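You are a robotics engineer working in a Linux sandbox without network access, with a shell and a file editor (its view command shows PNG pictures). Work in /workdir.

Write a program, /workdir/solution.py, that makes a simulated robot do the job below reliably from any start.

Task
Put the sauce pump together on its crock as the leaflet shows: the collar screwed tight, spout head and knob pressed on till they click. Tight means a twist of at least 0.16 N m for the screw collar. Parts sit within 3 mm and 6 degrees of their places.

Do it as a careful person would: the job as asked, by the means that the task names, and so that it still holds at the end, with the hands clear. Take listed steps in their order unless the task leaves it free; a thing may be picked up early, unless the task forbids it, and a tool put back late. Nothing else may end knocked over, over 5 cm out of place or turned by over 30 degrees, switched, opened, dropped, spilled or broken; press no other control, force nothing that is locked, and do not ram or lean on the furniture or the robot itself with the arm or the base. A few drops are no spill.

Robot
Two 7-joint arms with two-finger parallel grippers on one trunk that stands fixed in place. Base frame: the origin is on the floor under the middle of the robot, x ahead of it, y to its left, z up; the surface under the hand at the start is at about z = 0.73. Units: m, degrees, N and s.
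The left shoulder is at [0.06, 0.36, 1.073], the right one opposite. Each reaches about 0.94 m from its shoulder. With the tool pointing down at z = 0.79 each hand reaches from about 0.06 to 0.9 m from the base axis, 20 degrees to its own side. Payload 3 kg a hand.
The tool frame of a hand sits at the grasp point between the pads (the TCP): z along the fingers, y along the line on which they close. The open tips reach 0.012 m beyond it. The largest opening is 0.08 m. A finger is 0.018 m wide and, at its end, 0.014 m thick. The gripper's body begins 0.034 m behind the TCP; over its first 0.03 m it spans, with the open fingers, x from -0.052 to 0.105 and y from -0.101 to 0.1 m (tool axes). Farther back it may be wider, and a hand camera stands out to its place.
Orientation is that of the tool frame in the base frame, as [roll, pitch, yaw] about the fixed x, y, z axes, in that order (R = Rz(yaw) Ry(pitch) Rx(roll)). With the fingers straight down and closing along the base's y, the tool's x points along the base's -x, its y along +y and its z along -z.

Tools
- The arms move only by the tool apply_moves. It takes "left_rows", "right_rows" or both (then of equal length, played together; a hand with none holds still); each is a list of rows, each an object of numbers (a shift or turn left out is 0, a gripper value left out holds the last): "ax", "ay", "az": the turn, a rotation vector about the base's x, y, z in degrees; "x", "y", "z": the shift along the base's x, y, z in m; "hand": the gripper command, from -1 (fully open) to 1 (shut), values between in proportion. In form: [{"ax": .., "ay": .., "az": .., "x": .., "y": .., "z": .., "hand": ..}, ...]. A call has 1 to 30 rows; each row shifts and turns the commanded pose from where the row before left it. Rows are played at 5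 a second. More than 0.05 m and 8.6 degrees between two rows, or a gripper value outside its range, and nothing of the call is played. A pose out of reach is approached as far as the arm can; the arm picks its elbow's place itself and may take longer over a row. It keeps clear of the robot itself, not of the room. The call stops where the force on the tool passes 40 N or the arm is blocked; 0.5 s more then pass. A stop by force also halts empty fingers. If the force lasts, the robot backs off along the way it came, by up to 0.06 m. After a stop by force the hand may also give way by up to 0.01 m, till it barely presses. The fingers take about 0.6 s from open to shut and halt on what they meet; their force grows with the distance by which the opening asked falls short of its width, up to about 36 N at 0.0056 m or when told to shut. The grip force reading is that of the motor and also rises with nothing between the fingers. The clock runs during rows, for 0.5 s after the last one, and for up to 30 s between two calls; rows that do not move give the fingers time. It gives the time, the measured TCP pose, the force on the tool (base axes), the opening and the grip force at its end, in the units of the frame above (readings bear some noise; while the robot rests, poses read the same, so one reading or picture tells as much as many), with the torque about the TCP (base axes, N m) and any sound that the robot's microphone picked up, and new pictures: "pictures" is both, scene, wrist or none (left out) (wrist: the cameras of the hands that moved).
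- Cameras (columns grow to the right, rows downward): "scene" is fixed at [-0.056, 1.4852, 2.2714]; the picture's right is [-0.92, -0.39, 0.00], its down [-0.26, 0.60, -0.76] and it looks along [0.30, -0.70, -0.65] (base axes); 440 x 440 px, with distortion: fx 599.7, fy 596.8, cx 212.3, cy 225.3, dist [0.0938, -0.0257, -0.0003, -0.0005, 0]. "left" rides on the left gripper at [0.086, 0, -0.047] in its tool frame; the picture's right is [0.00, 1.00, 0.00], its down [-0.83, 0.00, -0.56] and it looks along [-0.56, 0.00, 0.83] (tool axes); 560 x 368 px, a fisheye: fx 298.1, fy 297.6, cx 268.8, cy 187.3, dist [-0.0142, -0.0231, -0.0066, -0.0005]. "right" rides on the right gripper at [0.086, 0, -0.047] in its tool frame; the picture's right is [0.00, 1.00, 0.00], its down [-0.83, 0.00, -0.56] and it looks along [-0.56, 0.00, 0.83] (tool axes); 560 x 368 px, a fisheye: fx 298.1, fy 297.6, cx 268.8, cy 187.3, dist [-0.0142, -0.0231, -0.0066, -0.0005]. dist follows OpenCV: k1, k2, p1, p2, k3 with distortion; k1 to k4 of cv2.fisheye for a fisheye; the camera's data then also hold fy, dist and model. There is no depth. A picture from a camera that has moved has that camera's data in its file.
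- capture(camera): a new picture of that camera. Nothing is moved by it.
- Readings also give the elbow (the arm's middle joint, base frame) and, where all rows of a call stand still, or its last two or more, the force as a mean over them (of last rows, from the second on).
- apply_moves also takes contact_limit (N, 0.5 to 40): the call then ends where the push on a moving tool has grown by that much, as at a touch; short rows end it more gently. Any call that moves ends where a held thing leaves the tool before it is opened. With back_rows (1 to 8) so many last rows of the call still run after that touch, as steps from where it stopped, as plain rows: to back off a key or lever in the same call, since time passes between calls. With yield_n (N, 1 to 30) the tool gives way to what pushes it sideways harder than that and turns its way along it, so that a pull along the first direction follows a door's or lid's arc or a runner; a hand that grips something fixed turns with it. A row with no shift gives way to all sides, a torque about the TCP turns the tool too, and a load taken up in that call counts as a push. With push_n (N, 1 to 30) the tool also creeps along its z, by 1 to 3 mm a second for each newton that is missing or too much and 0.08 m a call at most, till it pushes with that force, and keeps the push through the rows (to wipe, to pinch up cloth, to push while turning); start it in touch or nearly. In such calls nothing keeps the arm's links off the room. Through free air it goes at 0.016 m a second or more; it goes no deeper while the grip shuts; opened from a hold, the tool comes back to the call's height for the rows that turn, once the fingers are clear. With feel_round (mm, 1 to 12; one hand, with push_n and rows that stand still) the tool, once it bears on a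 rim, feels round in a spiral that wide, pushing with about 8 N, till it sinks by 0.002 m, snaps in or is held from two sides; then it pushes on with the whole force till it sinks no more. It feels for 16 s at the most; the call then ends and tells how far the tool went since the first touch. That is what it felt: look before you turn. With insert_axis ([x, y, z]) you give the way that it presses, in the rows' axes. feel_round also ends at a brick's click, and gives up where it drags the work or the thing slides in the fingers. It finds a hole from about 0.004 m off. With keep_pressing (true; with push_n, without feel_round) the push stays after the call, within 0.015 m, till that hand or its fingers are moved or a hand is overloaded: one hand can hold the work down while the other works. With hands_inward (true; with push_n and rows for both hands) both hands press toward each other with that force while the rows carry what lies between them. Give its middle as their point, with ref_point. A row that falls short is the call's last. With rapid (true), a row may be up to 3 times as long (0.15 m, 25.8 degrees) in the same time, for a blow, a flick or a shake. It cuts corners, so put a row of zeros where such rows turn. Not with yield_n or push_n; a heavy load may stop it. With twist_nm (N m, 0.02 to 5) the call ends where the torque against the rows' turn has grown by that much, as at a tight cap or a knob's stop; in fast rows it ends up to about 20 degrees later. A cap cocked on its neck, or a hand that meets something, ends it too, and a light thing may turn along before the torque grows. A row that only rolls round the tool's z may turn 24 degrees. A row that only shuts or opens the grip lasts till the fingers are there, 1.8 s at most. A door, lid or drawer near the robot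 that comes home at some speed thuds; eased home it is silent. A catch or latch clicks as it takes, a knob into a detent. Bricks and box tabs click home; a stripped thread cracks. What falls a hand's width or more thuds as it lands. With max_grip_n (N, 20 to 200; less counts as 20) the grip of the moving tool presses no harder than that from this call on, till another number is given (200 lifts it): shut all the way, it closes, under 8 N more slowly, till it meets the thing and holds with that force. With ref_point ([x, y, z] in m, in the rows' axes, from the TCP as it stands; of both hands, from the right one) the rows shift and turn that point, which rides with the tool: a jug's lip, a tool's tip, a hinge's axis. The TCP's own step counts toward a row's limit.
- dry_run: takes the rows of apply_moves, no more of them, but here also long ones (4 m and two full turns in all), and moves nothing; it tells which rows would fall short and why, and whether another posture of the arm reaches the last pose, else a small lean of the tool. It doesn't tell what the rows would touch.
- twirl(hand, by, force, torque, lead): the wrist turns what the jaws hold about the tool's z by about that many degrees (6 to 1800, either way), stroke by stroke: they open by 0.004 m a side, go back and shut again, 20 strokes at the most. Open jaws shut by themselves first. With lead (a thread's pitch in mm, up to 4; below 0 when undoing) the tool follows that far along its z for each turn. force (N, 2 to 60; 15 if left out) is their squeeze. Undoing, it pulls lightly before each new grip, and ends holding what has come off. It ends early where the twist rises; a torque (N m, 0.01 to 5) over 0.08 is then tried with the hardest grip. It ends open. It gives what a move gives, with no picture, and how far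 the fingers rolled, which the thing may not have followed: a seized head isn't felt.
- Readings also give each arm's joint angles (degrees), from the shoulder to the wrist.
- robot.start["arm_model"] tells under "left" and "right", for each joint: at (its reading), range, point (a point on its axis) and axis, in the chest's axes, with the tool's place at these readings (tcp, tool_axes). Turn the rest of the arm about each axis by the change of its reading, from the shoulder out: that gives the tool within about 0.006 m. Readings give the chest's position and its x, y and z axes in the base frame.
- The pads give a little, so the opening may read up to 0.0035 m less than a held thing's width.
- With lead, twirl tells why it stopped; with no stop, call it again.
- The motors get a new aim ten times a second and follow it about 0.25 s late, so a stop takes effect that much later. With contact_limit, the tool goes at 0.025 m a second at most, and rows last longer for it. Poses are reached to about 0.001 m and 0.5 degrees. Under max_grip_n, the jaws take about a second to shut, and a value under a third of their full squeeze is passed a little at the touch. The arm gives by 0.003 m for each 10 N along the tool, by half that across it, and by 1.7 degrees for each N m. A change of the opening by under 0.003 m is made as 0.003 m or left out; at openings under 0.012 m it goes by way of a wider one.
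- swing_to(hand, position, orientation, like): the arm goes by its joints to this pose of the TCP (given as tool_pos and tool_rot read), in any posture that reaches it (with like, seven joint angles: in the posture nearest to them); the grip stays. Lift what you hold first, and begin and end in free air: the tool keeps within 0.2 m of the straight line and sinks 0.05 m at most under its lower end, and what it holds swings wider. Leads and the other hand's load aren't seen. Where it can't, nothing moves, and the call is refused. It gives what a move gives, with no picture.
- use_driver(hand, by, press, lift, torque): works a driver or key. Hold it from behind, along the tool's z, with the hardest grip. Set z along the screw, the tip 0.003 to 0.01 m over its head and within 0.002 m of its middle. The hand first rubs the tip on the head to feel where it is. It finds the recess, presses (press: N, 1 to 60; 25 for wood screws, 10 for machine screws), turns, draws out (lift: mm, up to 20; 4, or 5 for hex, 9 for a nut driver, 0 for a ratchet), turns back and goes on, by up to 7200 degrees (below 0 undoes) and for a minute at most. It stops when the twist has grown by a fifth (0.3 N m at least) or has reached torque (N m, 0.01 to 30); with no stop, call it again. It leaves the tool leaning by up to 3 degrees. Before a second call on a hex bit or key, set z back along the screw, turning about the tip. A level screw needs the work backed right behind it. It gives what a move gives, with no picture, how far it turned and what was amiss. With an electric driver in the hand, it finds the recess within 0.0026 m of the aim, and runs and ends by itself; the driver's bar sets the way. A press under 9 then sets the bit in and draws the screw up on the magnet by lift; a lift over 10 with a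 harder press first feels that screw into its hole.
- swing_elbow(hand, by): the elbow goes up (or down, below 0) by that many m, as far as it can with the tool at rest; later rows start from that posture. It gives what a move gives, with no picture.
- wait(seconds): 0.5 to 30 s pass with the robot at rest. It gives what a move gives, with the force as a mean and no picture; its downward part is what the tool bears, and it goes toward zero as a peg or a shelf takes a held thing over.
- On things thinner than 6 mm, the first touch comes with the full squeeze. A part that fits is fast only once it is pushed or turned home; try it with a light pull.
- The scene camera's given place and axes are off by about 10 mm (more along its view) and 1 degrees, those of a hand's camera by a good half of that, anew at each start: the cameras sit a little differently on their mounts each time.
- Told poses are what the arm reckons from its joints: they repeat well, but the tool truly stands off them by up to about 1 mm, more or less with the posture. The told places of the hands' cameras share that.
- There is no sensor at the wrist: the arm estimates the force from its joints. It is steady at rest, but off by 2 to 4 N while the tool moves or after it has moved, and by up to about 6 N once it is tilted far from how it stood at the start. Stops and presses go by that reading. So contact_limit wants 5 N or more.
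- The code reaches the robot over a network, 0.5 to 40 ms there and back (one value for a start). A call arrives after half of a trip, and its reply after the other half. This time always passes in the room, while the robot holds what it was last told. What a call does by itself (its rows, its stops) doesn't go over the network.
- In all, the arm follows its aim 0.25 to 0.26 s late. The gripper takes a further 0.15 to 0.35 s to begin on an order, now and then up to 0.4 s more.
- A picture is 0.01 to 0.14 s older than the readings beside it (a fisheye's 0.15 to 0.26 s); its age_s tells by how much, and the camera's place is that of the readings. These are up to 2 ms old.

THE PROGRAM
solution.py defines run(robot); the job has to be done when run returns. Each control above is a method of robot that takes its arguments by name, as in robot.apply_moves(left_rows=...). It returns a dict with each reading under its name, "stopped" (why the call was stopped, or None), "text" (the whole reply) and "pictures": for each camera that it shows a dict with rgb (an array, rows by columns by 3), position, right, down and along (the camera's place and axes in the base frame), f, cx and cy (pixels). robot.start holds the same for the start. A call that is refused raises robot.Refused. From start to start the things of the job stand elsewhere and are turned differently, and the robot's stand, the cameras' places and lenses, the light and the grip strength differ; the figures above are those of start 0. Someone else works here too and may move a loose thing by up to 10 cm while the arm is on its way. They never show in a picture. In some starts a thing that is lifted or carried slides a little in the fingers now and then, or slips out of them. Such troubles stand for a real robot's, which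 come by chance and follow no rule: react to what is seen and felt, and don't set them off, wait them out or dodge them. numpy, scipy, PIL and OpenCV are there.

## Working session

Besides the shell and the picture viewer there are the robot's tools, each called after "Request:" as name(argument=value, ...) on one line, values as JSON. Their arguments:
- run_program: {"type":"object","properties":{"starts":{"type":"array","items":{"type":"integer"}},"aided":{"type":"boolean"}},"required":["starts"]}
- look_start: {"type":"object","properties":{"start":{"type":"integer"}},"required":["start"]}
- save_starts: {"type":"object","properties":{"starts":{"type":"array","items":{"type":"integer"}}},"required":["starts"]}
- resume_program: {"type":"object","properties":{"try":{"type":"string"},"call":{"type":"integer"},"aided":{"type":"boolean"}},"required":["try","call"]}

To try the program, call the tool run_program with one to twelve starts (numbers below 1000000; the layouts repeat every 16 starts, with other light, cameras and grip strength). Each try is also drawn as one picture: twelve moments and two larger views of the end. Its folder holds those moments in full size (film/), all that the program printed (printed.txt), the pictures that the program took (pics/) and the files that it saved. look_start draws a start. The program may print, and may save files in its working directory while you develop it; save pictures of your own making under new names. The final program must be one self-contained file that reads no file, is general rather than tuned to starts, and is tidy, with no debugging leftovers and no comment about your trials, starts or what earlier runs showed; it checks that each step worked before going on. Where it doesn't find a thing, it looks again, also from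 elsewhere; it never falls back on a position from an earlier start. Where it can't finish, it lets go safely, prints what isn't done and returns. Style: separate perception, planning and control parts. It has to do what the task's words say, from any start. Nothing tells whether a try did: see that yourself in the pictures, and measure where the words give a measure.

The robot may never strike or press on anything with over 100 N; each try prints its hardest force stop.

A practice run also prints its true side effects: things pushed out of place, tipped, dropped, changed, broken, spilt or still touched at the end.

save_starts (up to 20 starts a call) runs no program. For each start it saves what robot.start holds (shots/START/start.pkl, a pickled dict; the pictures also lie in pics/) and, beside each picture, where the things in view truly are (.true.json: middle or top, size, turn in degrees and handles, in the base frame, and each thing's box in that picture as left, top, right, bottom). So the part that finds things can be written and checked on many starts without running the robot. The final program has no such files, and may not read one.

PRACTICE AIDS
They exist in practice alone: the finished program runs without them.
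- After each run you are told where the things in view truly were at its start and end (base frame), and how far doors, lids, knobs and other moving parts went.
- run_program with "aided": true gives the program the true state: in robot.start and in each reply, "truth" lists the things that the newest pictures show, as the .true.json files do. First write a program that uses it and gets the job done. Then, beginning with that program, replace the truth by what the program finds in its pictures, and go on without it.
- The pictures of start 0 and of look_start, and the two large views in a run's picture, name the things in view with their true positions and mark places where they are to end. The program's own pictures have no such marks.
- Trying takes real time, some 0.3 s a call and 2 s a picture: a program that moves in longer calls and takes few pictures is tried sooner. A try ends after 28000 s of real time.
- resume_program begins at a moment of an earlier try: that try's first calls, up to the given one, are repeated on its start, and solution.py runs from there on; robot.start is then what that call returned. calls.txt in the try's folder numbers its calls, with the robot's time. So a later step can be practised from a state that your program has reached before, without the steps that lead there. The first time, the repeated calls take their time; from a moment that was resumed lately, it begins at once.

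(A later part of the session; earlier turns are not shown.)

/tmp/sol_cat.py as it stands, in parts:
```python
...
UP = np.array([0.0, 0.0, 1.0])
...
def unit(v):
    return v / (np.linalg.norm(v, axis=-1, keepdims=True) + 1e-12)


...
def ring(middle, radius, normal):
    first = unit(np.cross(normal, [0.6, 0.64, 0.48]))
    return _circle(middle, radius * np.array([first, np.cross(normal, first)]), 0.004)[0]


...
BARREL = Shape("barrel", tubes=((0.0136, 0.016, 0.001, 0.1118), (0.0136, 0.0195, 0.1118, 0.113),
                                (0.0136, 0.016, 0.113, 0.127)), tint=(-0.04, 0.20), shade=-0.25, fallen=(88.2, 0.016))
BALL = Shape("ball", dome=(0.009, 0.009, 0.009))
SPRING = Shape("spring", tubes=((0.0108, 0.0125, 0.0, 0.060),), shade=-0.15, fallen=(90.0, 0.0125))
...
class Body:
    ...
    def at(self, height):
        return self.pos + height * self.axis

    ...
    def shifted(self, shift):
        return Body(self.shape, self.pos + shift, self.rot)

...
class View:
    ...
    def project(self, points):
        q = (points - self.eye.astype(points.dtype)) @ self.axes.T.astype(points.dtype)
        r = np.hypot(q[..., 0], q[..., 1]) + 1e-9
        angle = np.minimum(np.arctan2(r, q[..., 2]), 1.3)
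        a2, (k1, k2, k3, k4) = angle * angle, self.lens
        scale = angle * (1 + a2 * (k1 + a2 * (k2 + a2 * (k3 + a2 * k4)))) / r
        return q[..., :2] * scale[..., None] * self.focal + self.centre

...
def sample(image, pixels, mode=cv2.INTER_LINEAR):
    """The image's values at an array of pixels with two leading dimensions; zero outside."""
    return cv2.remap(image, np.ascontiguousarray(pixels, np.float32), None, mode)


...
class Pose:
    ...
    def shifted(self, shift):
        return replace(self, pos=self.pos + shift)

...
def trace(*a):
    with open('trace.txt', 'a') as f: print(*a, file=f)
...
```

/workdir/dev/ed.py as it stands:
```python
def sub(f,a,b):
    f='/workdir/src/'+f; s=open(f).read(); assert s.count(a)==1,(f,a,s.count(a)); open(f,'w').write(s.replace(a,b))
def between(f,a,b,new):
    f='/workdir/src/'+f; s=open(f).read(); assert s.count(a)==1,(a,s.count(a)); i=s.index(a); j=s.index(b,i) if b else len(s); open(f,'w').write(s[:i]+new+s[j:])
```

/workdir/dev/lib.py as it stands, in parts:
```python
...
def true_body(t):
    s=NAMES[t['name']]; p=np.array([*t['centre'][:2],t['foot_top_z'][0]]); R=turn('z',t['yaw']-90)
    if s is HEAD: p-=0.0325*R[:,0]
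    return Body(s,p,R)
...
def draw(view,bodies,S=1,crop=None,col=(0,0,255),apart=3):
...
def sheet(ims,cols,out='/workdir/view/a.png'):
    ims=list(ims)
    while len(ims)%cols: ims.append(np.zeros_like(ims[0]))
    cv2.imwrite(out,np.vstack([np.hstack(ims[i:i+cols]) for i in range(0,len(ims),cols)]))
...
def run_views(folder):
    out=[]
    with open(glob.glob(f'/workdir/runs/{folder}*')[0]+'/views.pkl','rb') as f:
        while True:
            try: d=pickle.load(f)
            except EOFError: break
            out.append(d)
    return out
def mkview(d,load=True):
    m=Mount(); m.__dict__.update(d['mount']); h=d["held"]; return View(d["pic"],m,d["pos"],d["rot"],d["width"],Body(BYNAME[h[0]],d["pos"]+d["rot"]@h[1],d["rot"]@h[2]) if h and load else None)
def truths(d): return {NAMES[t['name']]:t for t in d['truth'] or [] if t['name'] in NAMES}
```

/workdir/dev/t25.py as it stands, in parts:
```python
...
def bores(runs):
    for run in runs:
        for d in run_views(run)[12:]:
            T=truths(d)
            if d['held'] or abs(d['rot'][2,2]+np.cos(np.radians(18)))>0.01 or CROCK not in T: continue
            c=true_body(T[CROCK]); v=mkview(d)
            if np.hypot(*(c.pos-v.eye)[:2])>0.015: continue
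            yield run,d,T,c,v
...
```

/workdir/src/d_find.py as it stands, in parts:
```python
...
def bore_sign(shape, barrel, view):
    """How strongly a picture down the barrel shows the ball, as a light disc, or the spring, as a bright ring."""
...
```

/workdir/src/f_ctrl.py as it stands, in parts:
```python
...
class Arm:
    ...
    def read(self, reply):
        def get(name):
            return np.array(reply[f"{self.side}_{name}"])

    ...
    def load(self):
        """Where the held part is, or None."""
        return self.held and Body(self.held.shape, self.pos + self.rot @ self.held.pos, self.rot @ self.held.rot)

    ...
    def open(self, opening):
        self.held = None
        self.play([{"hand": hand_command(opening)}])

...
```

Request:
run_program(starts=[113,114,115,117,118,119,121,122,123,126,127,128], aided=true)

```text
start 113: the program ran to its end; ended at 738 s after 422 calls; force stops 0; side effects: none; picture: runs/030_start113/film.png
truly, at the start (base frame, m): sauce crock middle [0.696, 0.151, 0.782], turned 68.0 degrees; crock lid middle [0.557, 0.255, 0.744], turned 0.0 degrees; pump barrel middle [0.713, 0.034, 0.794], turned 87.0 degrees; valve ball middle [0.666, -0.113, 0.739], turned 160.0 degrees; pump spring middle [0.577, -0.2, 0.76], turned 42.0 degrees; pump plunger middle [0.566, 0.077, 0.774], turned -84.0 degrees; screw collar middle [0.537, 0.142, 0.747], turned 12.0 degrees; spout head middle [0.811, 0.023, 0.747], turned -123.0 degrees; push knob middle [0.827, 0.216, 0.74], turned -122.0 degrees; crank grip middle [0.65, 0.425, 0.752], turned -90.0 degrees; churn crank middle [0.6, 0.535, 0.753], turned -90.0 degrees; crank nut middle [0.72, 0.425, 0.741], turned -90.0 degrees; can lid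 middle [0.7, 0.53, 0.743], turned -90.0 degrees; small parts board middle [0.6, -0.088, 0.742], turned -90.0 degrees; large tier middle [0.61, -0.297, 0.743], turned -90.0 degrees; churn bridge middle [0.7, 0.64, 0.737], turned 0.0 degrees
truly, at the end (base frame, m): sauce crock middle [0.698, 0.151, 0.782], turned 66.0 degrees; crock lid middle [0.698, 0.151, 0.842], turned -10.0 degrees; pump plunger middle [0.697, 0.151, 0.874], turned -130.0 degrees; screw collar middle [0.698, 0.151, 0.86], turned 14.0 degrees; spout head middle [0.727, 0.138, 0.923], turned 66.0 degrees; push knob middle [0.698, 0.151, 0.942], turned -48.0 degrees; tier spacer middle [0.59, -0.508, 0.738], turned -90.0 degrees; tier spacer middle [0.59, -0.428, 0.738], turned -90.0 degrees; churn crank middle [0.6, 0.535, 0.753], turned -90.0 degrees; crank grip middle [0.65, 0.425, 0.752], turned -90.0 degrees; large tier middle [0.61, -0.297, 0.743], turned -90.0 degrees
The pump is put together.

start 114: the program ran to its end; ended at 649 s after 387 calls; force stops 0; side effects: none; picture: runs/030_start114/film.png
truly, at the start (base frame, m): sauce crock middle [0.761, 0.058, 0.782], turned 141.0 degrees; crock lid middle [0.77, 0.22, 0.744], turned -114.0 degrees; pump barrel middle [0.845, -0.075, 0.794], turned 61.0 degrees; valve ball middle [0.56, 0.072, 0.739], turned -13.0 degrees; pump spring middle [0.67, -0.105, 0.76], turned 134.0 degrees; pump plunger middle [0.786, -0.19, 0.774], turned 71.0 degrees; screw collar middle [0.582, 0.177, 0.747], turned -108.0 degrees; spout head middle [0.729, -0.149, 0.747], turned 172.0 degrees; push knob middle [0.559, -0.015, 0.74], turned 25.0 degrees; small parts board middle [0.6, -0.137, 0.742], turned -90.0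 degrees; large tier middle [0.61, -0.347, 0.743], turned -90.0 degrees; crank grip middle [0.65, 0.375, 0.752], turned -90.0 degrees; crank nut middle [0.72, 0.375, 0.741], turned -90.0 degrees; fountain basin middle [0.78, -0.332, 0.745], turned -90.0 degrees; can lid middle [0.7, 0.48, 0.743], turned -90.0 degrees; churn crank middle [0.6, 0.485, 0.753], turned -90.0 degrees
truly, at the end (base frame, m): sauce crock middle [0.762, 0.058, 0.782], turned 139.0 degrees; crock lid middle [0.761, 0.059, 0.842], turned -132.0 degrees; pump plunger middle [0.762, 0.059, 0.874], turned 44.0 degrees; screw collar middle [0.761, 0.059, 0.859], turned -117.0 degrees; spout head middle [0.783, 0.083, 0.923], turned 139.0 degrees; push knob middle [0.762, 0.059, 0.942], turned -8.0 degrees; tier spacer middle [0.59, -0.477, 0.738], turned -90.0 degrees; churn crank middle [0.6, 0.485, 0.753], turned -90.0 degrees; tier spacer middle [0.59, -0.557, 0.738], turned -90.0 degrees; large tier middle [0.61, -0.347, 0.743], turned -90.0 degrees; crank grip middle [0.65, 0.375, 0.752], turned -90.0 degrees
The pump is put together.

start 115: the program ran to its end; ended at 798 s after 443 calls; force stops 0; side effects: none; picture: runs/030_start115/film.png
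truly, at the start (base frame, m): sauce crock middle [0.742, 0.069, 0.782], turned 72.0 degrees; crock lid middle [0.703, 0.211, 0.744], turned 90.0 degrees; pump barrel middle [0.494, -0.056, 0.794], turned -47.0 degrees; valve ball middle [0.722, -0.182, 0.739], turned -113.0 degrees; pump spring middle [0.561, -0.071, 0.76], turned -33.0 degrees; pump plunger middle [0.615, -0.049, 0.774], turned -135.0 degrees; screw collar middle [0.53, 0.107, 0.747], turned -96.0 degrees; spout head middle [0.736, -0.076, 0.747], turned 156.0 degrees; push knob middle [0.513, 0.014, 0.74], turned -74.0 degrees; crank grip middle [0.6, 0.325, 0.752], turned -90.0 degrees; crank nut middle [0.67, 0.325, 0.741], turned -90.0 degrees; small parts board middle [0.55, -0.188, 0.742], turned -90.0 degrees; churn crank middle [0.55, 0.435, 0.753], turned -90.0 degrees; can lid middle [0.65, 0.43, 0.743], turned -90.0 degrees; large tier middle [0.56, -0.397, 0.743], turned -90.0 degrees
truly, at the end (base frame, m): sauce crock middle [0.743, 0.069, 0.782], turned 71.0 degrees; crock lid middle [0.742, 0.07, 0.842], turned -21.0 degrees; pump plunger middle [0.742, 0.07, 0.874], turned -127.0 degrees; screw collar middle [0.742, 0.07, 0.86], turned -90.0 degrees; spout head middle [0.773, 0.06, 0.923], turned 72.0 degrees; push knob middle [0.742, 0.07, 0.942], turned -46.0 degrees; tier spacer middle [0.54, -0.528, 0.738], turned -90.0 degrees; churn crank middle [0.55, 0.435, 0.753], turned -90.0 degrees; large tier middle [0.56, -0.397, 0.743], turned -90.0 degrees; tier spacer middle [0.54, -0.608, 0.738], turned -90.0 degrees; crank grip middle [0.6, 0.325, 0.752], turned -90.0 degrees; can lid middle [0.65, 0.43, 0.743], turned -90.0 degrees; churn bridge middle [0.65, 0.54,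 0.737], turned 0.0 degrees
Setback: the spout head isn't where it was
The pump is put together.

start 117: the program ran to its end; ended at 593 s after 372 calls; force stops 0; side effects: none; picture: runs/030_start117/film.png
truly, at the start (base frame, m): sauce crock middle [0.742, -0.022, 0.782], turned 8.0 degrees; crock lid middle [0.737, 0.139, 0.744], turned -42.0 degrees; pump barrel middle [0.518, -0.06, 0.794], turned -3.0 degrees; valve ball middle [0.489, -0.157, 0.739], turned 159.0 degrees; pump spring middle [0.519, 0.057, 0.76], turned 143.0 degrees; pump plunger middle [0.776, -0.164, 0.774], turned -110.0 degrees; screw collar middle [0.619, 0.15, 0.747], turned -92.0 degrees; spout head middle [0.607, -0.035, 0.747], turned -98.0 degrees; push knob middle [0.502, 0.144, 0.74], turned -43.0 degrees; crank grip middle [0.6, 0.325, 0.752], turned -90.0 degrees; churn crank middle [0.55, 0.435, 0.753], turned -90.0 degrees; small parts board middle [0.55, -0.187, 0.742], turned -90.0 degrees; crank nut middle [0.67, 0.325, 0.741], turned -90.0 degrees; can lid middle [0.65, 0.43, 0.743], turned -90.0 degrees; fountain basin middle [0.73, -0.382, 0.745], turned -90.0 degrees; large tier middle [0.56, -0.397, 0.743], turned -90.0 degrees
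truly, at the end (base frame, m): sauce crock middle [0.747, -0.018, 0.782], turned -1.0 degrees; crock lid middle [0.747, -0.019, 0.842], turned -146.0 degrees; pump barrel middle [0.747, -0.019, 0.809], turned -27.0 degrees; valve ball middle [0.747, -0.019, 0.758], turned -149.0 degrees; pump spring middle [0.747, -0.018, 0.8], turned 103.0 degrees; pump plunger middle [0.747, -0.019, 0.874], turned -140.0 degrees; screw collar middle [0.747, -0.019, 0.859], turned -124.0 degrees; spout head middle [0.747, -0.051, 0.924], turned 0.0 degrees; push knob middle [0.747, -0.019, 0.942], turned -65.0 degrees; tier spacer middle [0.54, -0.527, 0.738], turned -90.0 degrees; churn crank middle [0.55, 0.435, 0.753], turned -90.0 degrees; large tier middle [0.56, -0.397, 0.743], turned -90.0 degrees; tier spacer middle [0.54, -0.607, 0.738], turned -90.0 degrees; crank grip middle [0.6, 0.325, 0.752], turned -90.0 degrees; can lid middle [0.65, 0.43, 0.743], turned -90.0 degrees; churn bridge middle [0.65, 0.54, 0.737], turned 0.0 degrees
The pump is put together.

start 118: the program ran to its end; ended at 615 s after 375 calls; force stops 0; side effects: none; picture: runs/030_start118/film.png
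truly, at the start (base frame, m): sauce crock middle [0.686, 0.118, 0.782], turned -87.0 degrees; crock lid middle [0.744, 0.286, 0.744], turned 138.0 degrees; pump barrel middle [0.78, -0.005, 0.794], turned 28.0 degrees; valve ball middle [0.723, -0.085, 0.739], turned 23.0 degrees; pump spring middle [0.795, 0.091, 0.76], turned -124.0 degrees; pump plunger middle [0.79, 0.157, 0.774], turned 131.0 degrees; screw collar middle [0.606, 0.29, 0.747], turned 75.0 degrees; spout head middle [0.578, 0.166, 0.747], turned 178.0 degrees; push knob middle [0.51, 0.197, 0.74], turned 64.0 degrees; large tier middle [0.56, -0.247, 0.743], turned -90.0 degrees; crank grip middle [0.6, 0.475, 0.752], turned -90.0 degrees; small parts board middle [0.55, -0.038, 0.742], turned -90.0 degrees; crank nut middle [0.67, 0.475, 0.741], turned -90.0 degrees; churn crank middle [0.55, 0.585, 0.753], turned -90.0 degrees; fountain basin middle [0.73, -0.233, 0.745], turned -90.0 degrees; tier spacer middle [0.54, -0.378, 0.738], turned -90.0 degrees
truly, at the end (base frame, m): sauce crock middle [0.69, 0.117, 0.782], turned -92.0 degrees; crock lid middle [0.69, 0.117, 0.842], turned 104.0 degrees; pump plunger middle [0.69, 0.117, 0.874], turned 64.0 degrees; screw collar middle [0.69, 0.117, 0.859], turned 42.0 degrees; spout head middle [0.658, 0.119, 0.924], turned -92.0 degrees; push knob middle [0.69, 0.118, 0.942], turned 92.0 degrees; tier spacer middle [0.54, -0.458, 0.738], turned -90.0 degrees; tier spacer middle [0.54, -0.378, 0.738], turned -90.0 degrees; crank grip middle [0.6, 0.475, 0.752], turned -90.0 degrees; churn crank middle [0.55, 0.585, 0.753], turned -90.0 degrees; crank nut middle [0.67, 0.475, 0.741], turned -90.0 degrees; can lid middle [0.65, 0.58, 0.743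], turned -90.0 degrees; large tier middle [0.56, -0.247, 0.743], turned -90.0 degrees
The pump is put together.

start 119: the program ran to its end; ended at 713 s after 407 calls; force stops 0; side effects: none; picture: runs/030_start119/film.png
truly, at the start (base frame, m): sauce crock middle [0.621, 0.119, 0.782], turned -14.0 degrees; crock lid middle [0.767, 0.311, 0.744], turned 73.0 degrees; pump barrel middle [0.752, 0.195, 0.794], turned 21.0 degrees; valve ball middle [0.757, -0.14, 0.739], turned -127.0 degrees; pump spring middle [0.485, -0.112, 0.76], turned 1.0 degrees; pump plunger middle [0.583, 0.014, 0.774], turned -101.0 degrees; screw collar middle [0.491, 0.201, 0.747], turned 6.0 degrees; spout head middle [0.723, -0.009, 0.747], turned 55.0 degrees; push knob middle [0.639, 0.242, 0.74], turned -94.0 degrees; small parts board middle [0.55, -0.087, 0.742], turned -90.0 degrees; large tier middle [0.56, -0.297, 0.743], turned -90.0 degrees; crank grip middle [0.6, 0.425, 0.752], turned -90.0 degrees; fountain basin middle [0.73, -0.282, 0.745], turned -90.0 degrees; churn crank middle [0.55, 0.535, 0.753], turned -90.0 degrees; crank nut middle [0.67, 0.425, 0.741], turned -90.0 degrees; leaflet middle [0.942, -0.022, 0.863], turned -93.0 degrees
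truly, at the end (base frame, m): sauce crock middle [0.622, 0.111, 0.782], turned -15.0 degrees; crock lid middle [0.623, 0.11, 0.842], turned -36.0 degrees; pump plunger middle [0.624, 0.11, 0.874], turned 153.0 degrees; screw collar middle [0.623, 0.11, 0.86], turned 9.0 degrees; spout head middle [0.615, 0.079, 0.923], turned -16.0 degrees; push knob middle [0.624, 0.11, 0.942], turned -120.0 degrees; tier spacer middle [0.54, -0.507, 0.738], turned -90.0 degrees; tier spacer middle [0.54, -0.427, 0.738], turned -90.0 degrees; churn crank middle [0.55, 0.535, 0.753], turned -90.0 degrees; crank grip middle [0.6, 0.425, 0.752], turned -90.0 degrees; large tier middle [0.56, -0.297, 0.743], turned -90.0 degrees; can lid middle [0.65, 0.53, 0.743], turned -90.0 degrees; fountain base middle [0.69, -0.467, 0.772], turned -90.0 degrees; crank nut middle [0.67, 0.425, 0.741], turned -90.0 degrees
Setback: the spring doesn't show on the pump
The pump is put together.

start 121: the program ran to its end; ended at 723 s after 424 calls; force stops 0; side effects: none; picture: runs/030_start121/film.png
truly, at the start (base frame, m): sauce crock middle [0.596, -0.046, 0.782], turned 99.0 degrees; crock lid middle [0.641, 0.145, 0.744], turned -7.0 degrees; pump barrel middle [0.664, -0.256, 0.794], turned -133.0 degrees; valve ball middle [0.573, -0.297, 0.739], turned 53.0 degrees; pump spring middle [0.697, -0.196, 0.76], turned -57.0 degrees; pump plunger middle [0.77, -0.2, 0.774], turned -57.0 degrees; screw collar middle [0.708, 0.002, 0.747], turned 175.0 degrees; spout head middle [0.775, -0.107, 0.747], turned 82.0 degrees; push knob middle [0.528, 0.164, 0.74], turned -75.0 degrees; crank grip middle [0.6, 0.325, 0.752], turned -90.0 degrees; large tier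 middle [0.56, -0.397, 0.743], turned -90.0 degrees; crank nut middle [0.67, 0.325, 0.741], turned -90.0 degrees; small parts board middle [0.55, -0.187, 0.742], turned -90.0 degrees; fountain basin middle [0.73, -0.382, 0.745], turned -90.0 degrees; tier spacer middle [0.54, -0.527, 0.738], turned -90.0 degrees; churn crank middle [0.55, 0.435, 0.753], turned -90.0 degrees
truly, at the end (base frame, m): sauce crock middle [0.595, -0.044, 0.782], turned 98.0 degrees; crock lid middle [0.594, -0.043, 0.842], turned -19.0 degrees; pump plunger middle [0.594, -0.043, 0.874], turned -93.0 degrees; screw collar middle [0.594, -0.043, 0.86], turned 43.0 degrees; spout head middle [0.626, -0.039, 0.923], turned 97.0 degrees; push knob middle [0.594, -0.043, 0.942], turned -121.0 degrees; tier spacer middle [0.54, -0.527, 0.738], turned -90.0 degrees; churn crank middle [0.55, 0.435, 0.753], turned -90.0 degrees; large tier middle [0.56, -0.397, 0.743], turned -90.0 degrees; tier spacer middle [0.54, -0.607, 0.738], turned -90.0 degrees; crank grip middle [0.6, 0.325, 0.752], turned -90.0 degrees; can lid middle [0.65, 0.43, 0.743], turned -90.0 degrees; churn bridge middle [0.65, 0.54, 0.737], turned 0.0 degrees
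Setback: the collar slipped out of the fingers
The pump is put together.

start 122: the program ran to its end; ended at 595 s after 373 calls; force stops 0; side effects: none; picture: runs/030_start122/film.png
truly, at the start (base frame, m): sauce crock middle [0.552, -0.03, 0.782], turned -97.0 degrees; crock lid middle [0.662, 0.128, 0.744], turned 80.0 degrees; pump barrel middle [0.696, -0.212, 0.794], turned 116.0 degrees; valve ball middle [0.673, -0.053, 0.739], turned -161.0 degrees; pump spring middle [0.755, -0.108, 0.76], turned 95.0 degrees; pump plunger middle [0.754, -0.19, 0.774], turned -170.0 degrees; screw collar middle [0.536, 0.15, 0.747], turned 61.0 degrees; spout head middle [0.763, 0.008, 0.747], turned 175.0 degrees; push knob middle [0.521, 0.081, 0.74], turned -180.0 degrees; small parts board middle [0.55, -0.187, 0.742], turned -90.0 degrees; large tier middle [0.56, -0.397, 0.743], turned -90.0 degrees; crank grip middle [0.6, 0.325, 0.752], turned -90.0 degrees; crank nut middle [0.67, 0.325, 0.741], turned -90.0 degrees; fountain basin middle [0.73, -0.382, 0.745], turned -90.0 degrees; tier spacer middle [0.54, -0.527, 0.738], turned -90.0 degrees; can lid middle [0.65, 0.43, 0.743], turned -90.0 degrees
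truly, at the end (base frame, m): sauce crock middle [0.554, -0.029, 0.782], turned -99.0 degrees; crock lid middle [0.553, -0.03, 0.842], turned 61.0 degrees; pump plunger middle [0.553, -0.03, 0.874], turned 174.0 degrees; screw collar middle [0.553, -0.03, 0.859], turned 34.0 degrees; spout head middle [0.521, -0.026, 0.924], turned -98.0 degrees; push knob middle [0.553, -0.031, 0.942], turned -148.0 degrees; tier spacer middle [0.54, -0.527, 0.738], turned -90.0 degrees; churn crank middle [0.55, 0.435, 0.753], turned -90.0 degrees; large tier middle [0.56, -0.397, 0.743], turned -90.0 degrees; tier spacer middle [0.54, -0.607, 0.738], turned -90.0 degrees; crank grip middle [0.6, 0.325, 0.752], turned -90.0 degrees; can lid middle [0.65, 0.43, 0.743], turned -90.0 degrees; churn bridge middle [0.65, 0.54, 0.737], turned 0.0 degrees
The pump is put together.

start 123: the program ran to its end; ended at 678 s after 397 calls; force stops 0; side effects: none; picture: runs/030_start123/film.png
truly, at the start (base frame, m): sauce crock middle [0.534, 0.069, 0.782], turned 82.0 degrees; crock lid middle [0.754, 0.132, 0.744], turned 101.0 degrees; pump barrel middle [0.773, -0.108, 0.794], turned 67.0 degrees; valve ball middle [0.715, -0.003, 0.739], turned -176.0 degrees; pump spring middle [0.612, -0.053, 0.76], turned 30.0 degrees; pump plunger middle [0.589, -0.307, 0.774], turned -49.0 degrees; screw collar middle [0.633, -0.149, 0.747], turned -6.0 degrees; spout head middle [0.507, -0.064, 0.747], turned -169.0 degrees; push knob middle [0.629, 0.189, 0.74], turned -43.0 degrees; crank grip middle [0.6, 0.325, 0.752], turned -90.0 degrees; crank nut middle [0.67, 0.325, 0.741], turned -90.0 degrees; small parts board middle [0.55, -0.188, 0.742],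 turned -90.0 degrees; can lid middle [0.65, 0.43, 0.743], turned -90.0 degrees; churn crank middle [0.55, 0.435, 0.753], turned -90.0 degrees; large tier middle [0.56, -0.397, 0.743], turned -90.0 degrees; leaflet middle [0.934, 0.003, 0.863], turned -90.0 degrees
truly, at the end (base frame, m): sauce crock middle [0.534, 0.07, 0.782], turned 81.0 degrees; crock lid middle [0.533, 0.07, 0.842], turned 76.0 degrees; pump plunger middle [0.532, 0.07, 0.874], turned -46.0 degrees; screw collar middle [0.533, 0.07, 0.859], turned 13.0 degrees; spout head middle [0.564, 0.065, 0.923], turned 81.0 degrees; push knob middle [0.533, 0.07, 0.942], turned -156.0 degrees; tier spacer middle [0.54, -0.528, 0.738], turned -90.0 degrees; churn crank middle [0.55, 0.435, 0.753], turned -90.0 degrees; large tier middle [0.56, -0.397, 0.743], turned -90.0 degrees; tier spacer middle [0.54, -0.608, 0.738], turned -90.0 degrees; crank grip middle [0.6, 0.325, 0.752], turned -90.0 degrees; can lid middle [0.65, 0.43, 0.743], turned -90.0 degrees; churn bridge middle [0.65, 0.54, 0.737], turned 0.0 degrees
The pump is put together.

start 126: the program ran to its end; ended at 753 s after 441 calls; force stops 0; side effects: none; picture: runs/030_start126/film.png
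truly, at the start (base frame, m): sauce crock middle [0.702, 0.1, 0.782], turned -93.0 degrees; crock lid middle [0.785, 0.265, 0.744], turned -49.0 degrees; pump barrel middle [0.537, -0.107, 0.794], turned -67.0 degrees; valve ball middle [0.553, 0.267, 0.739], turned 91.0 degrees; pump spring middle [0.763, -0.002, 0.76], turned -119.0 degrees; pump plunger middle [0.727, -0.087, 0.774], turned -138.0 degrees; screw collar middle [0.635, 0.211, 0.747], turned -22.0 degrees; spout head middle [0.809, 0.118, 0.747], turned -171.0 degrees; push knob middle [0.61, 0.292, 0.74], turned -21.0 degrees; large tier middle [0.61, -0.247, 0.743], turned -90.0 degrees; small parts board middle [0.6, -0.038, 0.742], turned -90.0 degrees; crank grip middle [0.65, 0.475, 0.752], turned -90.0 degrees; tier spacer middle [0.59, -0.378, 0.738], turned -90.0 degrees; fountain basin middle [0.78, -0.233, 0.745], turned -90.0 degrees; crank nut middle [0.72, 0.475, 0.741], turned -90.0 degrees; fountain base middle [0.74, -0.417, 0.772], turned -90.0 degrees
truly, at the end (base frame, m): sauce crock middle [0.703, 0.098, 0.782], turned -97.0 degrees; crock lid middle [0.702, 0.098, 0.842], turned -82.0 degrees; pump plunger middle [0.702, 0.098, 0.874], turned -161.0 degrees; screw collar middle [0.702, 0.098, 0.859], turned -40.0 degrees; spout head middle [0.671, 0.102, 0.924], turned -98.0 degrees; push knob middle [0.702, 0.098, 0.942], turned -23.0 degrees; tier spacer middle [0.59, -0.458, 0.738], turned -90.0 degrees; tier spacer middle [0.59, -0.378, 0.738], turned -90.0 degrees; churn crank middle [0.6, 0.585, 0.753], turned -90.0 degrees; crank grip middle [0.65, 0.475, 0.752], turned -90.0 degrees
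Setback: the lid slipped out of the fingers
The pump is put together.

start 127: the program ran to its end; ended at 811 s after 461 calls; force stops 0; side effects: none; picture: runs/030_start127/film.png
truly, at the start (base frame, m): sauce crock middle [0.721, -0.011, 0.782], turned -62.0 degrees; crock lid middle [0.727, 0.157, 0.744], turned -103.0 degrees; pump barrel middle [0.735, -0.213, 0.794], turned -124.0 degrees; valve ball middle [0.643, -0.127, 0.739], turned -86.0 degrees; pump spring middle [0.6, 0.07, 0.76], turned -64.0 degrees; pump plunger middle [0.838, -0.267, 0.774], turned 19.0 degrees; screw collar middle [0.501, -0.037, 0.747], turned 77.0 degrees; spout head middle [0.739, -0.142, 0.747], turned -77.0 degrees; push knob middle [0.613, 0.132, 0.74], turned -43.0 degrees; small parts board middle [0.55, -0.187, 0.742], turned -90.0 degrees; large tier middle [0.56, -0.397, 0.743], turned -90.0 degrees; fountain basin middle [0.73, -0.382, 0.745], turned -90.0 degrees; crank grip middle [0.6, 0.325, 0.752], turned -90.0 degrees; crank nut middle [0.67, 0.325, 0.741], turned -90.0 degrees; tier spacer middle [0.54, -0.527, 0.738], turned -90.0 degrees; fountain base middle [0.69, -0.567, 0.772], turned -90.0 degrees
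truly, at the end (base frame, m): sauce crock middle [0.722, -0.008, 0.782], turned -65.0 degrees; crock lid middle [0.721, -0.008, 0.842], turned -124.0 degrees; pump plunger middle [0.721, -0.008, 0.874], turned -121.0 degrees; screw collar middle [0.721, -0.008, 0.859], turned 63.0 degrees; spout head middle [0.692, -0.021, 0.924], turned -65.0 degrees; push knob middle [0.721, -0.007, 0.942], turned -70.0 degrees; tier spacer middle [0.54, -0.527, 0.738], turned -90.0 degrees; churn crank middle [0.55, 0.435, 0.753], turned -90.0 degrees; large tier middle [0.56, -0.397, 0.743], turned -90.0 degrees; tier spacer middle [0.54, -0.607, 0.738], turned -90.0 degrees; crank grip middle [0.6, 0.325, 0.752], turned -90.0 degrees; can lid middle [0.65, 0.43, 0.743], turned -90.0 degrees; churn bridge middle [0.65, 0.54, 0.737], turned 0.0 degrees
Setback: the spout head isn't where it was
Setback: the spout head slipped out of the fingers
The pump is put together.

start 128: the program ran to its end; ended at 827 s after 469 calls; force stops 0; side effects: none; picture: runs/030_start128/film.png
truly, at the start (base frame, m): sauce crock middle [0.723, -0.07, 0.782], turned -4.0 degrees; crock lid middle [0.763, 0.222, 0.744], turned 38.0 degrees; pump barrel middle [0.66, 0.057, 0.794], turned -87.0 degrees; valve ball middle [0.863, -0.159, 0.739], turned 121.0 degrees; pump spring middle [0.53, -0.123, 0.76], turned 54.0 degrees; pump plunger middle [0.582, -0.047, 0.774], turned 165.0 degrees; screw collar middle [0.624, 0.195, 0.747], turned -126.0 degrees; spout head middle [0.555, 0.079, 0.747], turned -118.0 degrees; push knob middle [0.764, 0.104, 0.74], turned -103.0 degrees; crank grip middle [0.65, 0.375, 0.752], turned -90.0 degrees; crank nut middle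 [0.72, 0.375, 0.741], turned -90.0 degrees; small parts board middle [0.6, -0.137, 0.742], turned -90.0 degrees; large tier middle [0.61, -0.347, 0.743], turned -90.0 degrees; churn crank middle [0.6, 0.485, 0.753], turned -90.0 degrees; can lid middle [0.7, 0.48, 0.743], turned -90.0 degrees; fountain basin middle [0.78, -0.332, 0.745], turned -90.0 degrees
truly, at the end (base frame, m): sauce crock middle [0.73, -0.066, 0.782], turned -15.0 degrees; crock lid middle [0.731, -0.067, 0.842], turned 7.0 degrees; pump plunger middle [0.731, -0.068, 0.874], turned 138.0 degrees; screw collar middle [0.731, -0.067, 0.859], turned 53.0 degrees; spout head middle [0.723, -0.099, 0.923], turned -15.0 degrees; push knob middle [0.731, -0.068, 0.942], turned -119.0 degrees; tier spacer middle [0.59, -0.477, 0.738], turned -90.0 degrees; churn crank middle [0.6, 0.485, 0.753], turned -90.0 degrees; tier spacer middle [0.59, -0.557, 0.738], turned -90.0 degrees; large tier middle [0.61, -0.347, 0.743], turned -90.0 degrees; crank grip middle [0.65, 0.375, 0.752], turned -90.0 degrees
Setback: the collar slipped out of the fingers
Setback: the collar slipped out of the fingers
The pump is put together.
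```

```bash
cd /workdir; grep -H "SLIP\|left the tool\|MOVED\|ADOPT\|leant\|UNRE\|short.*True\|ADJUST" runs/030_*/trace.txt | cut -c15-150 | sed 's/trace.txt://; s/; the commanded.*//; s/tcps.*//'; grep -H "bore" runs/030_*/trace.txt | awk '{a[$1]=a[$1]" "substr($3,1,1)$4} END{for(k in a) print substr(k,15,3),a[k]}' | sort
```

```text
113/  short 0.6 [-2.   0.8  1.3] True
113/     ADOPTED spout  err [-0.2  0.2  9.1] spin 2.2 TILT 5 #153
113/  short 0.1 [0.  2.4 2. ] True
114/     ADOPTED ball err [ 0.6 -0.7 -0. ]  TILT 1 #103
114/  short 1.4 [-0.3  0.9  0.8] True
115/  short 0.5 [ 0.   0.2 -0.3] True
115/  short 4.4 [-0.3 -2.3 -0.7] True
115/     ADOPTED collar err [-0.3  0.5  0.1]  #192
115/   MOVED spout head [0.736, -0.076, 0.747] -> [0.676, -0.053, 0.747] yaw 156.0 164.0 call 298 
115/  short 7.3 [-0.8 -0.3 -0.2] True
115/     ADOPTED spout  err [ 0.1 -0.4  0.5] spin -0.5 #366
117/  short -0.3 [-0.8 -0.5 -1.2] True
117/  short 0.3 [-1.2  0.1  0.8] True
118/     ADOPTED plunge err [-0.3 -0.6  0.1]  #156
118/  short 0.4 [-0.3  1.1 -0.4] True
118/  short 0.2 [-2.8  3.7 -1.6] True
118/  short 2.3 [ 0.   2.6 -2.2] True
119/  short 0.2 [-1.7 -2.3 -0.1] True
119/  short 0.3 [ 0.9 -1.7  2.4] True
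119/  short 0.0 [ 0.2 -0.5  0.5] True
119/  short -1.2 [ 0.3 -0.4  1. ] True
121/  short 0.2 [0.5 1.  1.9] True
121/     ADOPTED ball err [ 0.7  2.4 -0.4]  TILT 1 #96
121/     ADOPTED spring err [-0.7  0.9  0.3]  TILT 1 #124
121/   >> call 176 t=282.6 stopped in row 4 (right hand): the held thing left the tool
121/SLIP [0.706912   0.00239214 0.89789842] 0.0 0.0491
121/  short 0.4 [-1.4  0.4  0.2] True
121/  short 2.9 [ 1.4 -0.1 -1.9] True
122/  short 2.4 [ 1.3 -0.4 -0.6] True
122/  short 0.6 [ 1.5 -0.8  2. ] True
122/  short 0.4 [-0.2 -0.8  1.9] True
122/  short 1.3 [ 0.1 -0.8  2.5] True
123/  short 1.6 [0.  0.2 2. ] True
123/     ADOPTED spout  err [-2.7  0.5  3.5] spin -1.0 #315
123/  short 3.0 [0.1 0.1 2. ] True
123/  short 0.7 [ 0.3 -1.4  2. ] True
126/   >> call 42 t=105.3 stopped in row 4 (left hand): the held thing left the tool
126/SLIP [0.78425616 0.26454455 0.85970952] 0.0 0.0392
126/  short 0.2 [-1.3 -1.6  0.6] True
127/   MOVED spout head [0.739, -0.142, 0.747] -> [0.687, -0.14, 0.748] yaw -77.0 -76.0 call 145 
127/   MOVED spout head [0.687, -0.14, 0.748] -> [0.676, -0.139, 0.747] yaw -76.0 -77.0 call 146 
127/     ADOPTED plunge err [-0.8 -0.4 -0.1]  #193
127/     ADOPTED collar err [ 0.4 -0.4 -0.1]  TILT 1 #220
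127/   >> call 336 t=603.5 stopped in row 3 (right hand): the held thing left the tool
127/   MOVED spout head [0.676, -0.139, 0.748] -> [0.672, -0.138, 0.748] yaw -77.0 -76.0 call 336 
127/SLIP [ 0.70676443 -0.13220588  0.75085915] 0.0176 0.0332
127/  short 0.3 [-1.3 -1.3  1.7] True
128/     ADOPTED lid err [0.  0.3 1.5]  #46
128/  short 0.7 [ 2.5 -1.3 -1.3] True
128/   >> call 181 t=299.8 stopped in row 5 (right hand): the held thing left the tool
128/SLIP [0.62455527 0.19459796 0.94196348] 0.039 0.0489
128/   >> call 223 t=401.3 stopped in row 3 (right hand): the held thing left the tool
128/   MOVED screw collar [0.622, 0.196, 0.748] -> [0.627, 0.187, 0.747] yaw -132.0 -134.0 call 223 
128/SLIP [0.62212108 0.19599983 0.75095207] 0.0387 0.0486
128/  short 3.5 [-1.4  0.  -0.7] True
128/     ADOPTED collar err [ 0.6 -0.3  0.5]  #280
128/     ADOPTED spout  err [0.5 0.1 0.4] spin 0.8 #396
113  b-0.036 b0.136 s0.021 s0.117
114  b-0.006 b0.07 s0.005 s0.215
115  b-0.045 b0.139 s0.008 s0.17
117  b-0.001 b0.074 s0.006 s0.213
118  b0.017 b0.151 s0.017 s0.149
119  b-0.02 b0.172 s0.026 s0.043 s0.055
121  b-0.021 b0.128 s0.005 s0.177
122  b0.004 b0.065 s0.007 s0.157
123  b0.02 b0.148 s0.028 s0.116
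126  b-0.012 b0.101 s0.031 s0.168
127  b-0.004 b0.069 s0.004 s0.217
128  b0.006 b0.056 s0.004 s0.267
```

```bash
cd /workdir/dev; grep -n -B1 "bore" ../runs/030_start119/trace.txt | cut -c1-120; grep -A12 "SETBACK" ../runs/030_start119/trace.txt | grep -i "spring" | cut -c1-160; cat > t53.py <<'EOF'
from lib import *
import re
ims=[]
for run in sys.argv[1:]:
    tr=open(glob.glob(f'/workdir/runs/{run}')[0]+'/trace.txt').read()
    calls=[int(c) for c in re.findall(r'#(\d+)\n  bore spring',tr)]
    for d in run_views(run):
        if d['call'] in calls:
            v=mkview(d); T=truths(d); b=true_body(T[BARREL]); c=v.project(b.at(0.1)); cr=(int(c[0])-60,int(c[1])-60,int(c[0])+60,int(c[1])+60)
            ims.append(draw(v,[],3,cr)); print(run,d['call'],T.get(SPRING,{}).get('centre'),T.get(SPRING,{}).get('tilt'),T[BARREL]['centre'],(v.eye-b.at(0.127)).round(3))
sheet(ims,4)
EOF
rm -f ../view/a.png; python t53.py 030_start119 030_start113 030_start123
```

```text
49-   pump 0.83 barrel err [0.3 1.9 0. ]  #83
50:  bore ball -0.02
--
63-   pump 0.81 barrel err [0.4 2.1 0. ]  #111
64:  bore ball 0.172
65-   pump 0.79 barrel err [-0.5  2.1  0. ]  #113
66:  bore spring 0.026
--
81-   pump 0.78 barrel err [-0.2  1.9  0. ]  #140
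82:  bore spring 0.043
--
92-   pump 0.77 barrel err [0.3 1.8 0. ]  #174
93:  bore spring 0.055
SETBACK the spring doesn't show on the pump
   TRUTH spring [0.485, -0.112, 0.76] -> [0.621, 0.12, 0.8] tilt 0 yaw 25.0
  bore spring 0.055
030_start119 113 [0.485, -0.112, 0.76] 0 [0.621, 0.119, 0.809] [-0.001  0.003  0.106]
030_start119 140 [0.621, 0.12, 0.8] 0 [0.621, 0.119, 0.809] [-0.001  0.003  0.106]
030_start119 174 [0.621, 0.12, 0.8] 0 [0.621, 0.119, 0.809] [-0.001  0.004  0.105]
030_start113 109 [0.577, -0.2, 0.76] 0 [0.696, 0.149, 0.809] [-0.004  0.002  0.118]
030_start113 136 [0.697, 0.149, 0.8] 0 [0.696, 0.149, 0.809] [-0.004  0.002  0.118]
030_start123 116 [0.612, -0.053, 0.76] 0 [0.535, 0.07, 0.809] [0.004 0.002 0.125]
030_start123 143 [0.536, 0.072, 0.8] 0 [0.535, 0.071, 0.809] [0.003 0.002 0.126]
```

View /workdir/view/a.png

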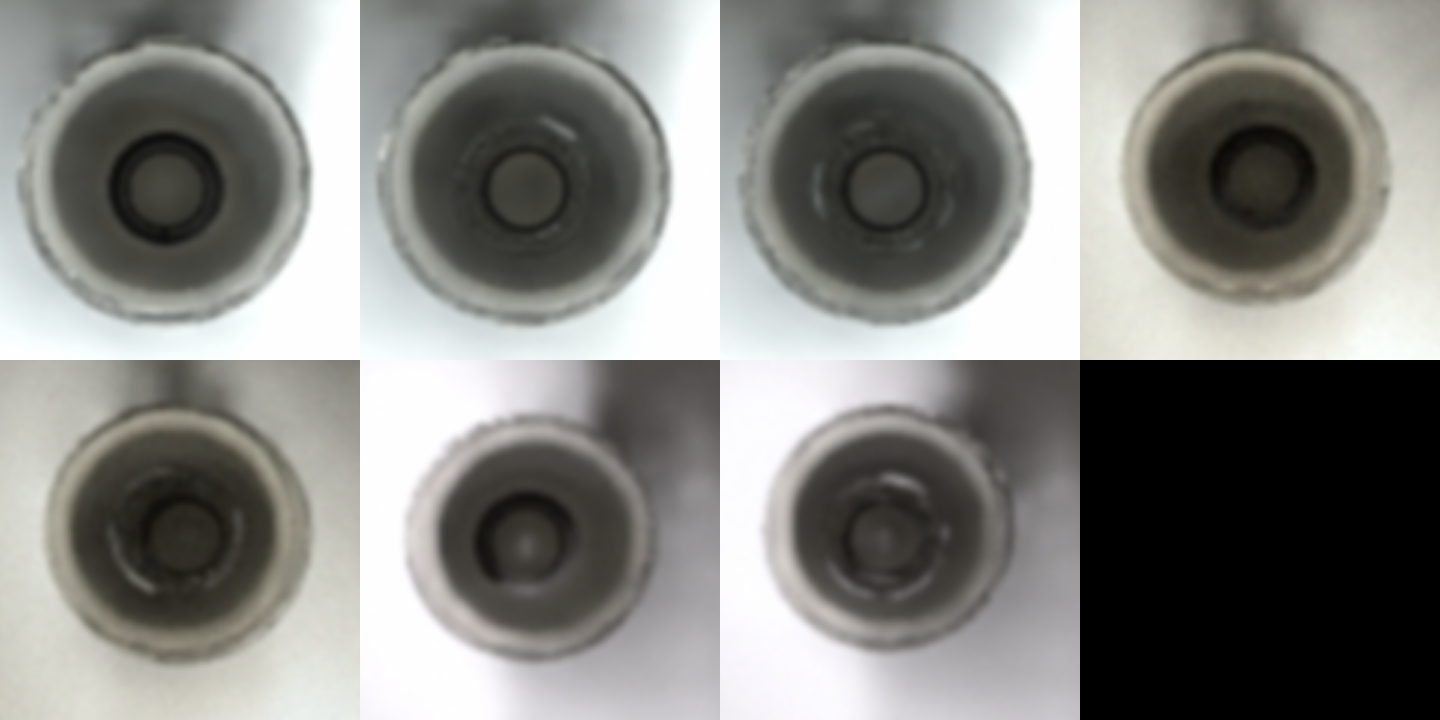

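```bash
cd /workdir/dev; cat > t54.py <<'EOF'
from lib import *
import re
if not os.path.exists('/tmp/bores.pkl'):
    out=[]
    for run in sorted(glob.glob('/workdir/runs/02[3-6]*')+glob.glob('/workdir/runs/030*')):
        tr=open(run+'/trace.txt').read()
        for m in re.finditer(r'barrel err \[(.*?)\]  #(\d+)\n  bore (\w+) (\S+)',tr):
            out.append((os.path.basename(run),int(m[2]),m[3],np.array(m[1].split(),float)/1000))
    R={}
    for r in sorted({o[0] for o in out}):
        D={d['call']:d for d in run_views(r)}
        R[r]=[(n,e,D[c]) for rr,c,n,e in out if rr==r]
    pickle.dump(R,open('/tmp/bores.pkl','wb'))
R=pickle.load(open('/tmp/bores.pkl','rb'))
circle=unit(ring(np.zeros(3),0.04,UP))
def feats(b,v,radii,h):
    L=[]
    for x,y in itertools.product(np.linspace(-0.0024,0.0024,9),repeat=2):
        L.append(sample(v.light,v.project(b.at(h)+[x,y,0]+np.multiply.outer(radii,circle))))
    return np.array(L)
for r,items in R.items():
    s=''
    for n,e,d in items:
        if n!='spring': continue
        v=mkview(d); T=truths(d); b=true_body(T[BARREL]).shifted(e)
        inside=SPRING in T and T[SPRING]['centre'][2]>0.79
        L=feats(b,v,np.array([0.012,0.016]),0.004)
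        dark=np.median(L[:,1]-L[:,0],1).max()
        s+=f" | {int(inside)} {bore_sign(SPRING,b,v):.3f} dark {dark:.2f}"
    print(r[9:],s)
EOF
python t54.py
```

```text
19 
22 
23 
32 
100  | 0 0.017 dark 0.55 | 1 0.221 dark 0.44
104  | 0 0.003 dark 0.44 | 1 0.178 dark 0.56
105  | 0 0.004 dark 0.48 | 1 0.170 dark 0.58
106  | 0 0.011 dark 0.49 | 1 0.151 dark 0.50
107  | 0 0.021 dark 0.78 | 1 0.206 dark 0.51
108  | 0 0.022 dark 0.71 | 1 0.104 dark 0.55
109  | 0 0.025 dark 1.06 | 1 0.085 dark 0.35
111  | 0 0.011 dark 0.56 | 1 0.175 dark 0.45
111  | 0 0.010 dark 0.58 | 0 0.009 dark 0.55 | 1 0.176 dark 0.49
109  | 0 0.019 dark 0.91 | 1 0.104 dark 0.34
112  | 0 0.006 dark 0.36
113  | 0 0.021 dark 0.93 | 1 0.117 dark 0.39
114  | 0 0.005 dark 0.59 | 1 0.215 dark 0.66
115  | 0 0.008 dark 0.70 | 1 0.171 dark 0.51
117  | 0 0.006 dark 0.50 | 1 0.214 dark 0.33
118  | 0 0.018 dark 0.69 | 1 0.149 dark 0.36
119  | 0 0.026 dark 0.94 | 1 0.042 dark 0.27 | 1 0.055 dark 0.28
121  | 0 0.005 dark 0.64 | 1 0.179 dark 0.70
122  | 0 0.007 dark 0.55 | 1 0.157 dark 0.64
123  | 0 0.028 dark 0.79 | 1 0.117 dark 0.41
126  | 0 0.031 dark 0.47 | 1 0.168 dark 0.55
127  | 0 0.004 dark 0.41 | 1 0.218 dark 0.64
128  | 0 0.004 dark 0.35 | 1 0.268 dark 0.76
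```

```bash
cd /workdir/dev; python - <<'EOF'
from ed import *
between('d_find.py','def bore_sign','class Clutter','''def bore_sign(shape, barrel, view):
    """How strongly a picture down the barrel shows the ball, as a light disc, or the spring,
    as a ring of glints that covers the barrel's dark floor."""
    circle = unit(ring(np.zeros(3), 0.04, UP))
    offsets = np.array([[x, y, 0.0] for x, y in itertools.product(np.linspace(-0.002, 0.002, 11), repeat=2)])

    def light(height, radius):
        return sample(view.light, view.project(barrel.at(height) + offsets[:, None] + radius * circle))

    if shape is BALL:
        return 0.3 * np.median(light(0.012, 0.006) - light(0.012, 0.0095), 1).max()
    glints = np.clip(light(0.084, 0.0115) - np.maximum(light(0.084, 0.0101), light(0.084, 0.0129)), 0.0, 0.3)
    floor = np.median(light(0.004, 0.016) - light(0.004, 0.012), 1)
    return 0.5 * glints.mean(1).max() - 0.06 * floor.max()


''')
EOF
sed -i "s/if n!='spring': continue//; s/s+=f\" | .*/s+=f\" {n[0]}{bore_sign(BYNAME[n],b,v):.3f}\"/" t54.py; python t54.py; grep -A14 "TAKE spout" ../runs/030_start113/trace.txt | cut -c1-150 | head -36;  grep -A22 "TAKE spout" ../runs/030_start123/trace.txt | cut -c1-150
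```

```text
TAKE spout head left -187 25 82 [ 0.74 -0.02  0.73]
   rest 0.74 spout  err [-0.6  0.5  0.9] spin 0.8 #140
   rest 0.66 spout  err [-0.7  0.4  0.9] spin -0.6 #143
     both spout  err [-0.7  0.5  0.9] spin 0.4 #143
  grip 0.0086 [ 0.6 -0.2 -0.1]
     held 0.48 d [3.2 0.6 0.9] swing -6.9 nominal spout  err [0.6 1.2 8.5] spin 1.1 TILT 5 #153
     ADOPTED spout  err [-0.2  0.2  9.1] spin 2.2 TILT 5 #153
   >> call 159 t=None every row is in reach
   >> call 160 t=None every row is in reach
TAKE knob left -21 0 28 [0.64 0.04 0.73]
   rest 0.81 knob err [-0.1 -0.3 -0.3]  #162
   rest 0.79 knob err [ 0.6 -0.8 -0.3]  #165
     both knob err [ 0.2 -0.7 -0. ]  #165
  grip 0.0384 [ 0.7 -0.3 -0.1]
     held 0.61 d [-0.2  0.5 -0.2] swing -0.9 nominal knob err [-0.3 -0.4 -0.3]  #174
--
TAKE spout head left 24 0 9 None
   rest 0.72 spout  err [ 0.1  0.4 -0.1] spin -0.9 #332
   rest 0.69 spout  err [-0.2  0.1 -0.1] spin -0.6 #335
     both spout  err [-0.1  0.2 -0.2] spin -0.7 #335
  grip 0.0332 [ 0.6 -0.4 -0.4]
     held 0.60 d [-0.5 -0.3  0.1] swing 0.4 nominal spout  err [-0.4 -0.2  1. ] spin -0.8 TILT 1 #344
   pump 0.74 collar err [-1. -0.  0.]  #344
     held 0.58 d [-0.3 -0.2 -0.2] swing -0.1 nominal spout  err [-0.4 -0.4 -0.3] spin -0.3 #346
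   pump 0.73 collar err [-0.9 -0.3  0. ]  #346
  aim [ 0.1  0.3 12.5]
  short 0.3 [-0.3  1.6  7.5] False
     at spout  err [-0.5 -0.5  0.3] spin -0.7 #349
   >> call 355 t=603.8 heard: snap
  snap ['heard: snap'] 0.006 0.0052 0.0093 [-0.3  1.6  7.5] [ 0.1 -1.2  8.9]
     seated 0.62 dz -0.0 spout  err [ 0.1 -0.3 -0. ] spin -2.8 #362
TAKE spout head right 85 0 6 None
   rest 0.75 spout  err [-0.7  0.   0.6] spin 0.2 #303
   rest 0.73 spout  err [-1.   0.6  0.5] spin 0.3 #306
     both spout  err [-1.   0.3  0.8] spin 0.3 #306
  grip 0.0331 [-0.   0.4 -0. ]
     held 0.67 d [ 1.4 -0.4 -2.1] swing 2.9 nominal spout  err [-0.5 -0.1  1.4] spin 0.1 #315
     ADOPTED spout  err [-2.7  0.5  3.5] spin -1.0 #315
   pump 0.79 collar err [-0.8  0.1  0. ]  #315
     held 0.68 d [-0.4 -0.3  0.3] swing -1.0 nominal spout  err [-2.4  1.1  7.2] spin -1.3 TILT 3 #317
   pump 0.78 collar err [-0.3  0.1  0. ]  #317
  aim [-0.1  0.1 12.2]
  short 3.0 [0.1 0.1 2. ] True
     at spout  err [-2.3  0.4  8. ] spin -0.8 TILT 4 #320
   >> call 331 t=552.7 heard: snap
  snap ['heard: snap'] 0.011 0.0052 0.012 [0.1 0.1 2. ] [-1.5  0.1 12.3]
     seated 0.72 dz 0.2 spout  err [-0.1 -0.1  3. ] spin 0.3 TILT 2 #337
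   pump 0.71 spout  err [-1.6 -0.3  3. ] spin 0.5 TILT 2 #340
  label -9.5 0.73 -9.0
   pump 0.75 spout  err [-1.5 -0.   3. ] spin -1.0 TILT 2 #343
  label -9.5 1.44 -9.0
STRAIGHTEN right [-61.5 -47.2  35.7 151.3  26.9  71.8 -44.4]
   to [-19.6 -38.1  -0.8 152.9  -0.6  65.  -19.9] [ 0.3799 -0.4803  1.0794]
     twist 0.1 spout  err [-1.5 -0.   3. ] spin -0.6 TILT 2 #349Traceback (most recent call last):
  File "/workdir/dev/t54.py", line 29, in <module>
    s+=f" {n[0]}{bore_sign(BYNAME[n],b,v):.3f}"
                           ~~~~~~^^^
KeyError: 'change'
```

```bash
cd /workdir/dev; sed -i "s/^        v=mkview(d); T=truths(d)/        if n=='change': continue\n        v=mkview(d); T=truths(d)/" t54.py; python t54.py | paste - - 
```

```text
Traceback (most recent call last):
  File "/workdir/dev/t54.py", line 30, in <module>
    s+=f" {n[0]}{bore_sign(BYNAME[n],b,v):.3f}"
                           ~~~~~~^^^
KeyError: 'same'
```

```bash
cd /workdir/dev; sed -i "s/if n=='change': continue/if n not in BYNAME: continue/" t54.py; python t54.py | paste - - 
```

```text
19 	22 
23 	32 
100  b0.012 b0.160 s-0.024 s0.084	104  b-0.009 b0.086 s-0.025 s0.058
105  b-0.014 b0.088 s-0.027 s0.051	106  b-0.008 b0.096 s-0.024 s0.046
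107  b0.005 b0.179 s-0.032 s0.072	108  b0.049 b0.151 s-0.032 s0.020
109  b0.011 b0.194 s-0.052 s0.021	111  b0.018 b0.109 s-0.028 s0.066
111  b0.007 b0.089 s-0.029 s-0.029 s0.063	109  b-0.037 b0.032 b0.034 b0.199 s-0.046 s0.035
112  b-0.016 b-0.009 b-0.021 b0.048 s-0.017	113  b-0.036 b0.155 s-0.045 s0.035
114  b0.009 b0.077 s-0.032 s0.071	115  b-0.016 b0.139 s-0.037 s0.054
117  b0.001 b0.074 s-0.024 s0.089	118  b0.037 b0.150 s-0.033 s0.053
119  b-0.018 b0.172 s-0.043 s0.007 s0.010	121  b-0.014 b0.128 s-0.035 s0.046
122  b0.017 b0.065 s-0.030 s0.040	123  b0.026 b0.148 s-0.034 s0.034
126  b0.005 b0.101 s-0.013 s0.053	127  b0.004 b0.069 s-0.018 s0.071
128  b0.026 b0.058 s-0.019 s0.088	
```

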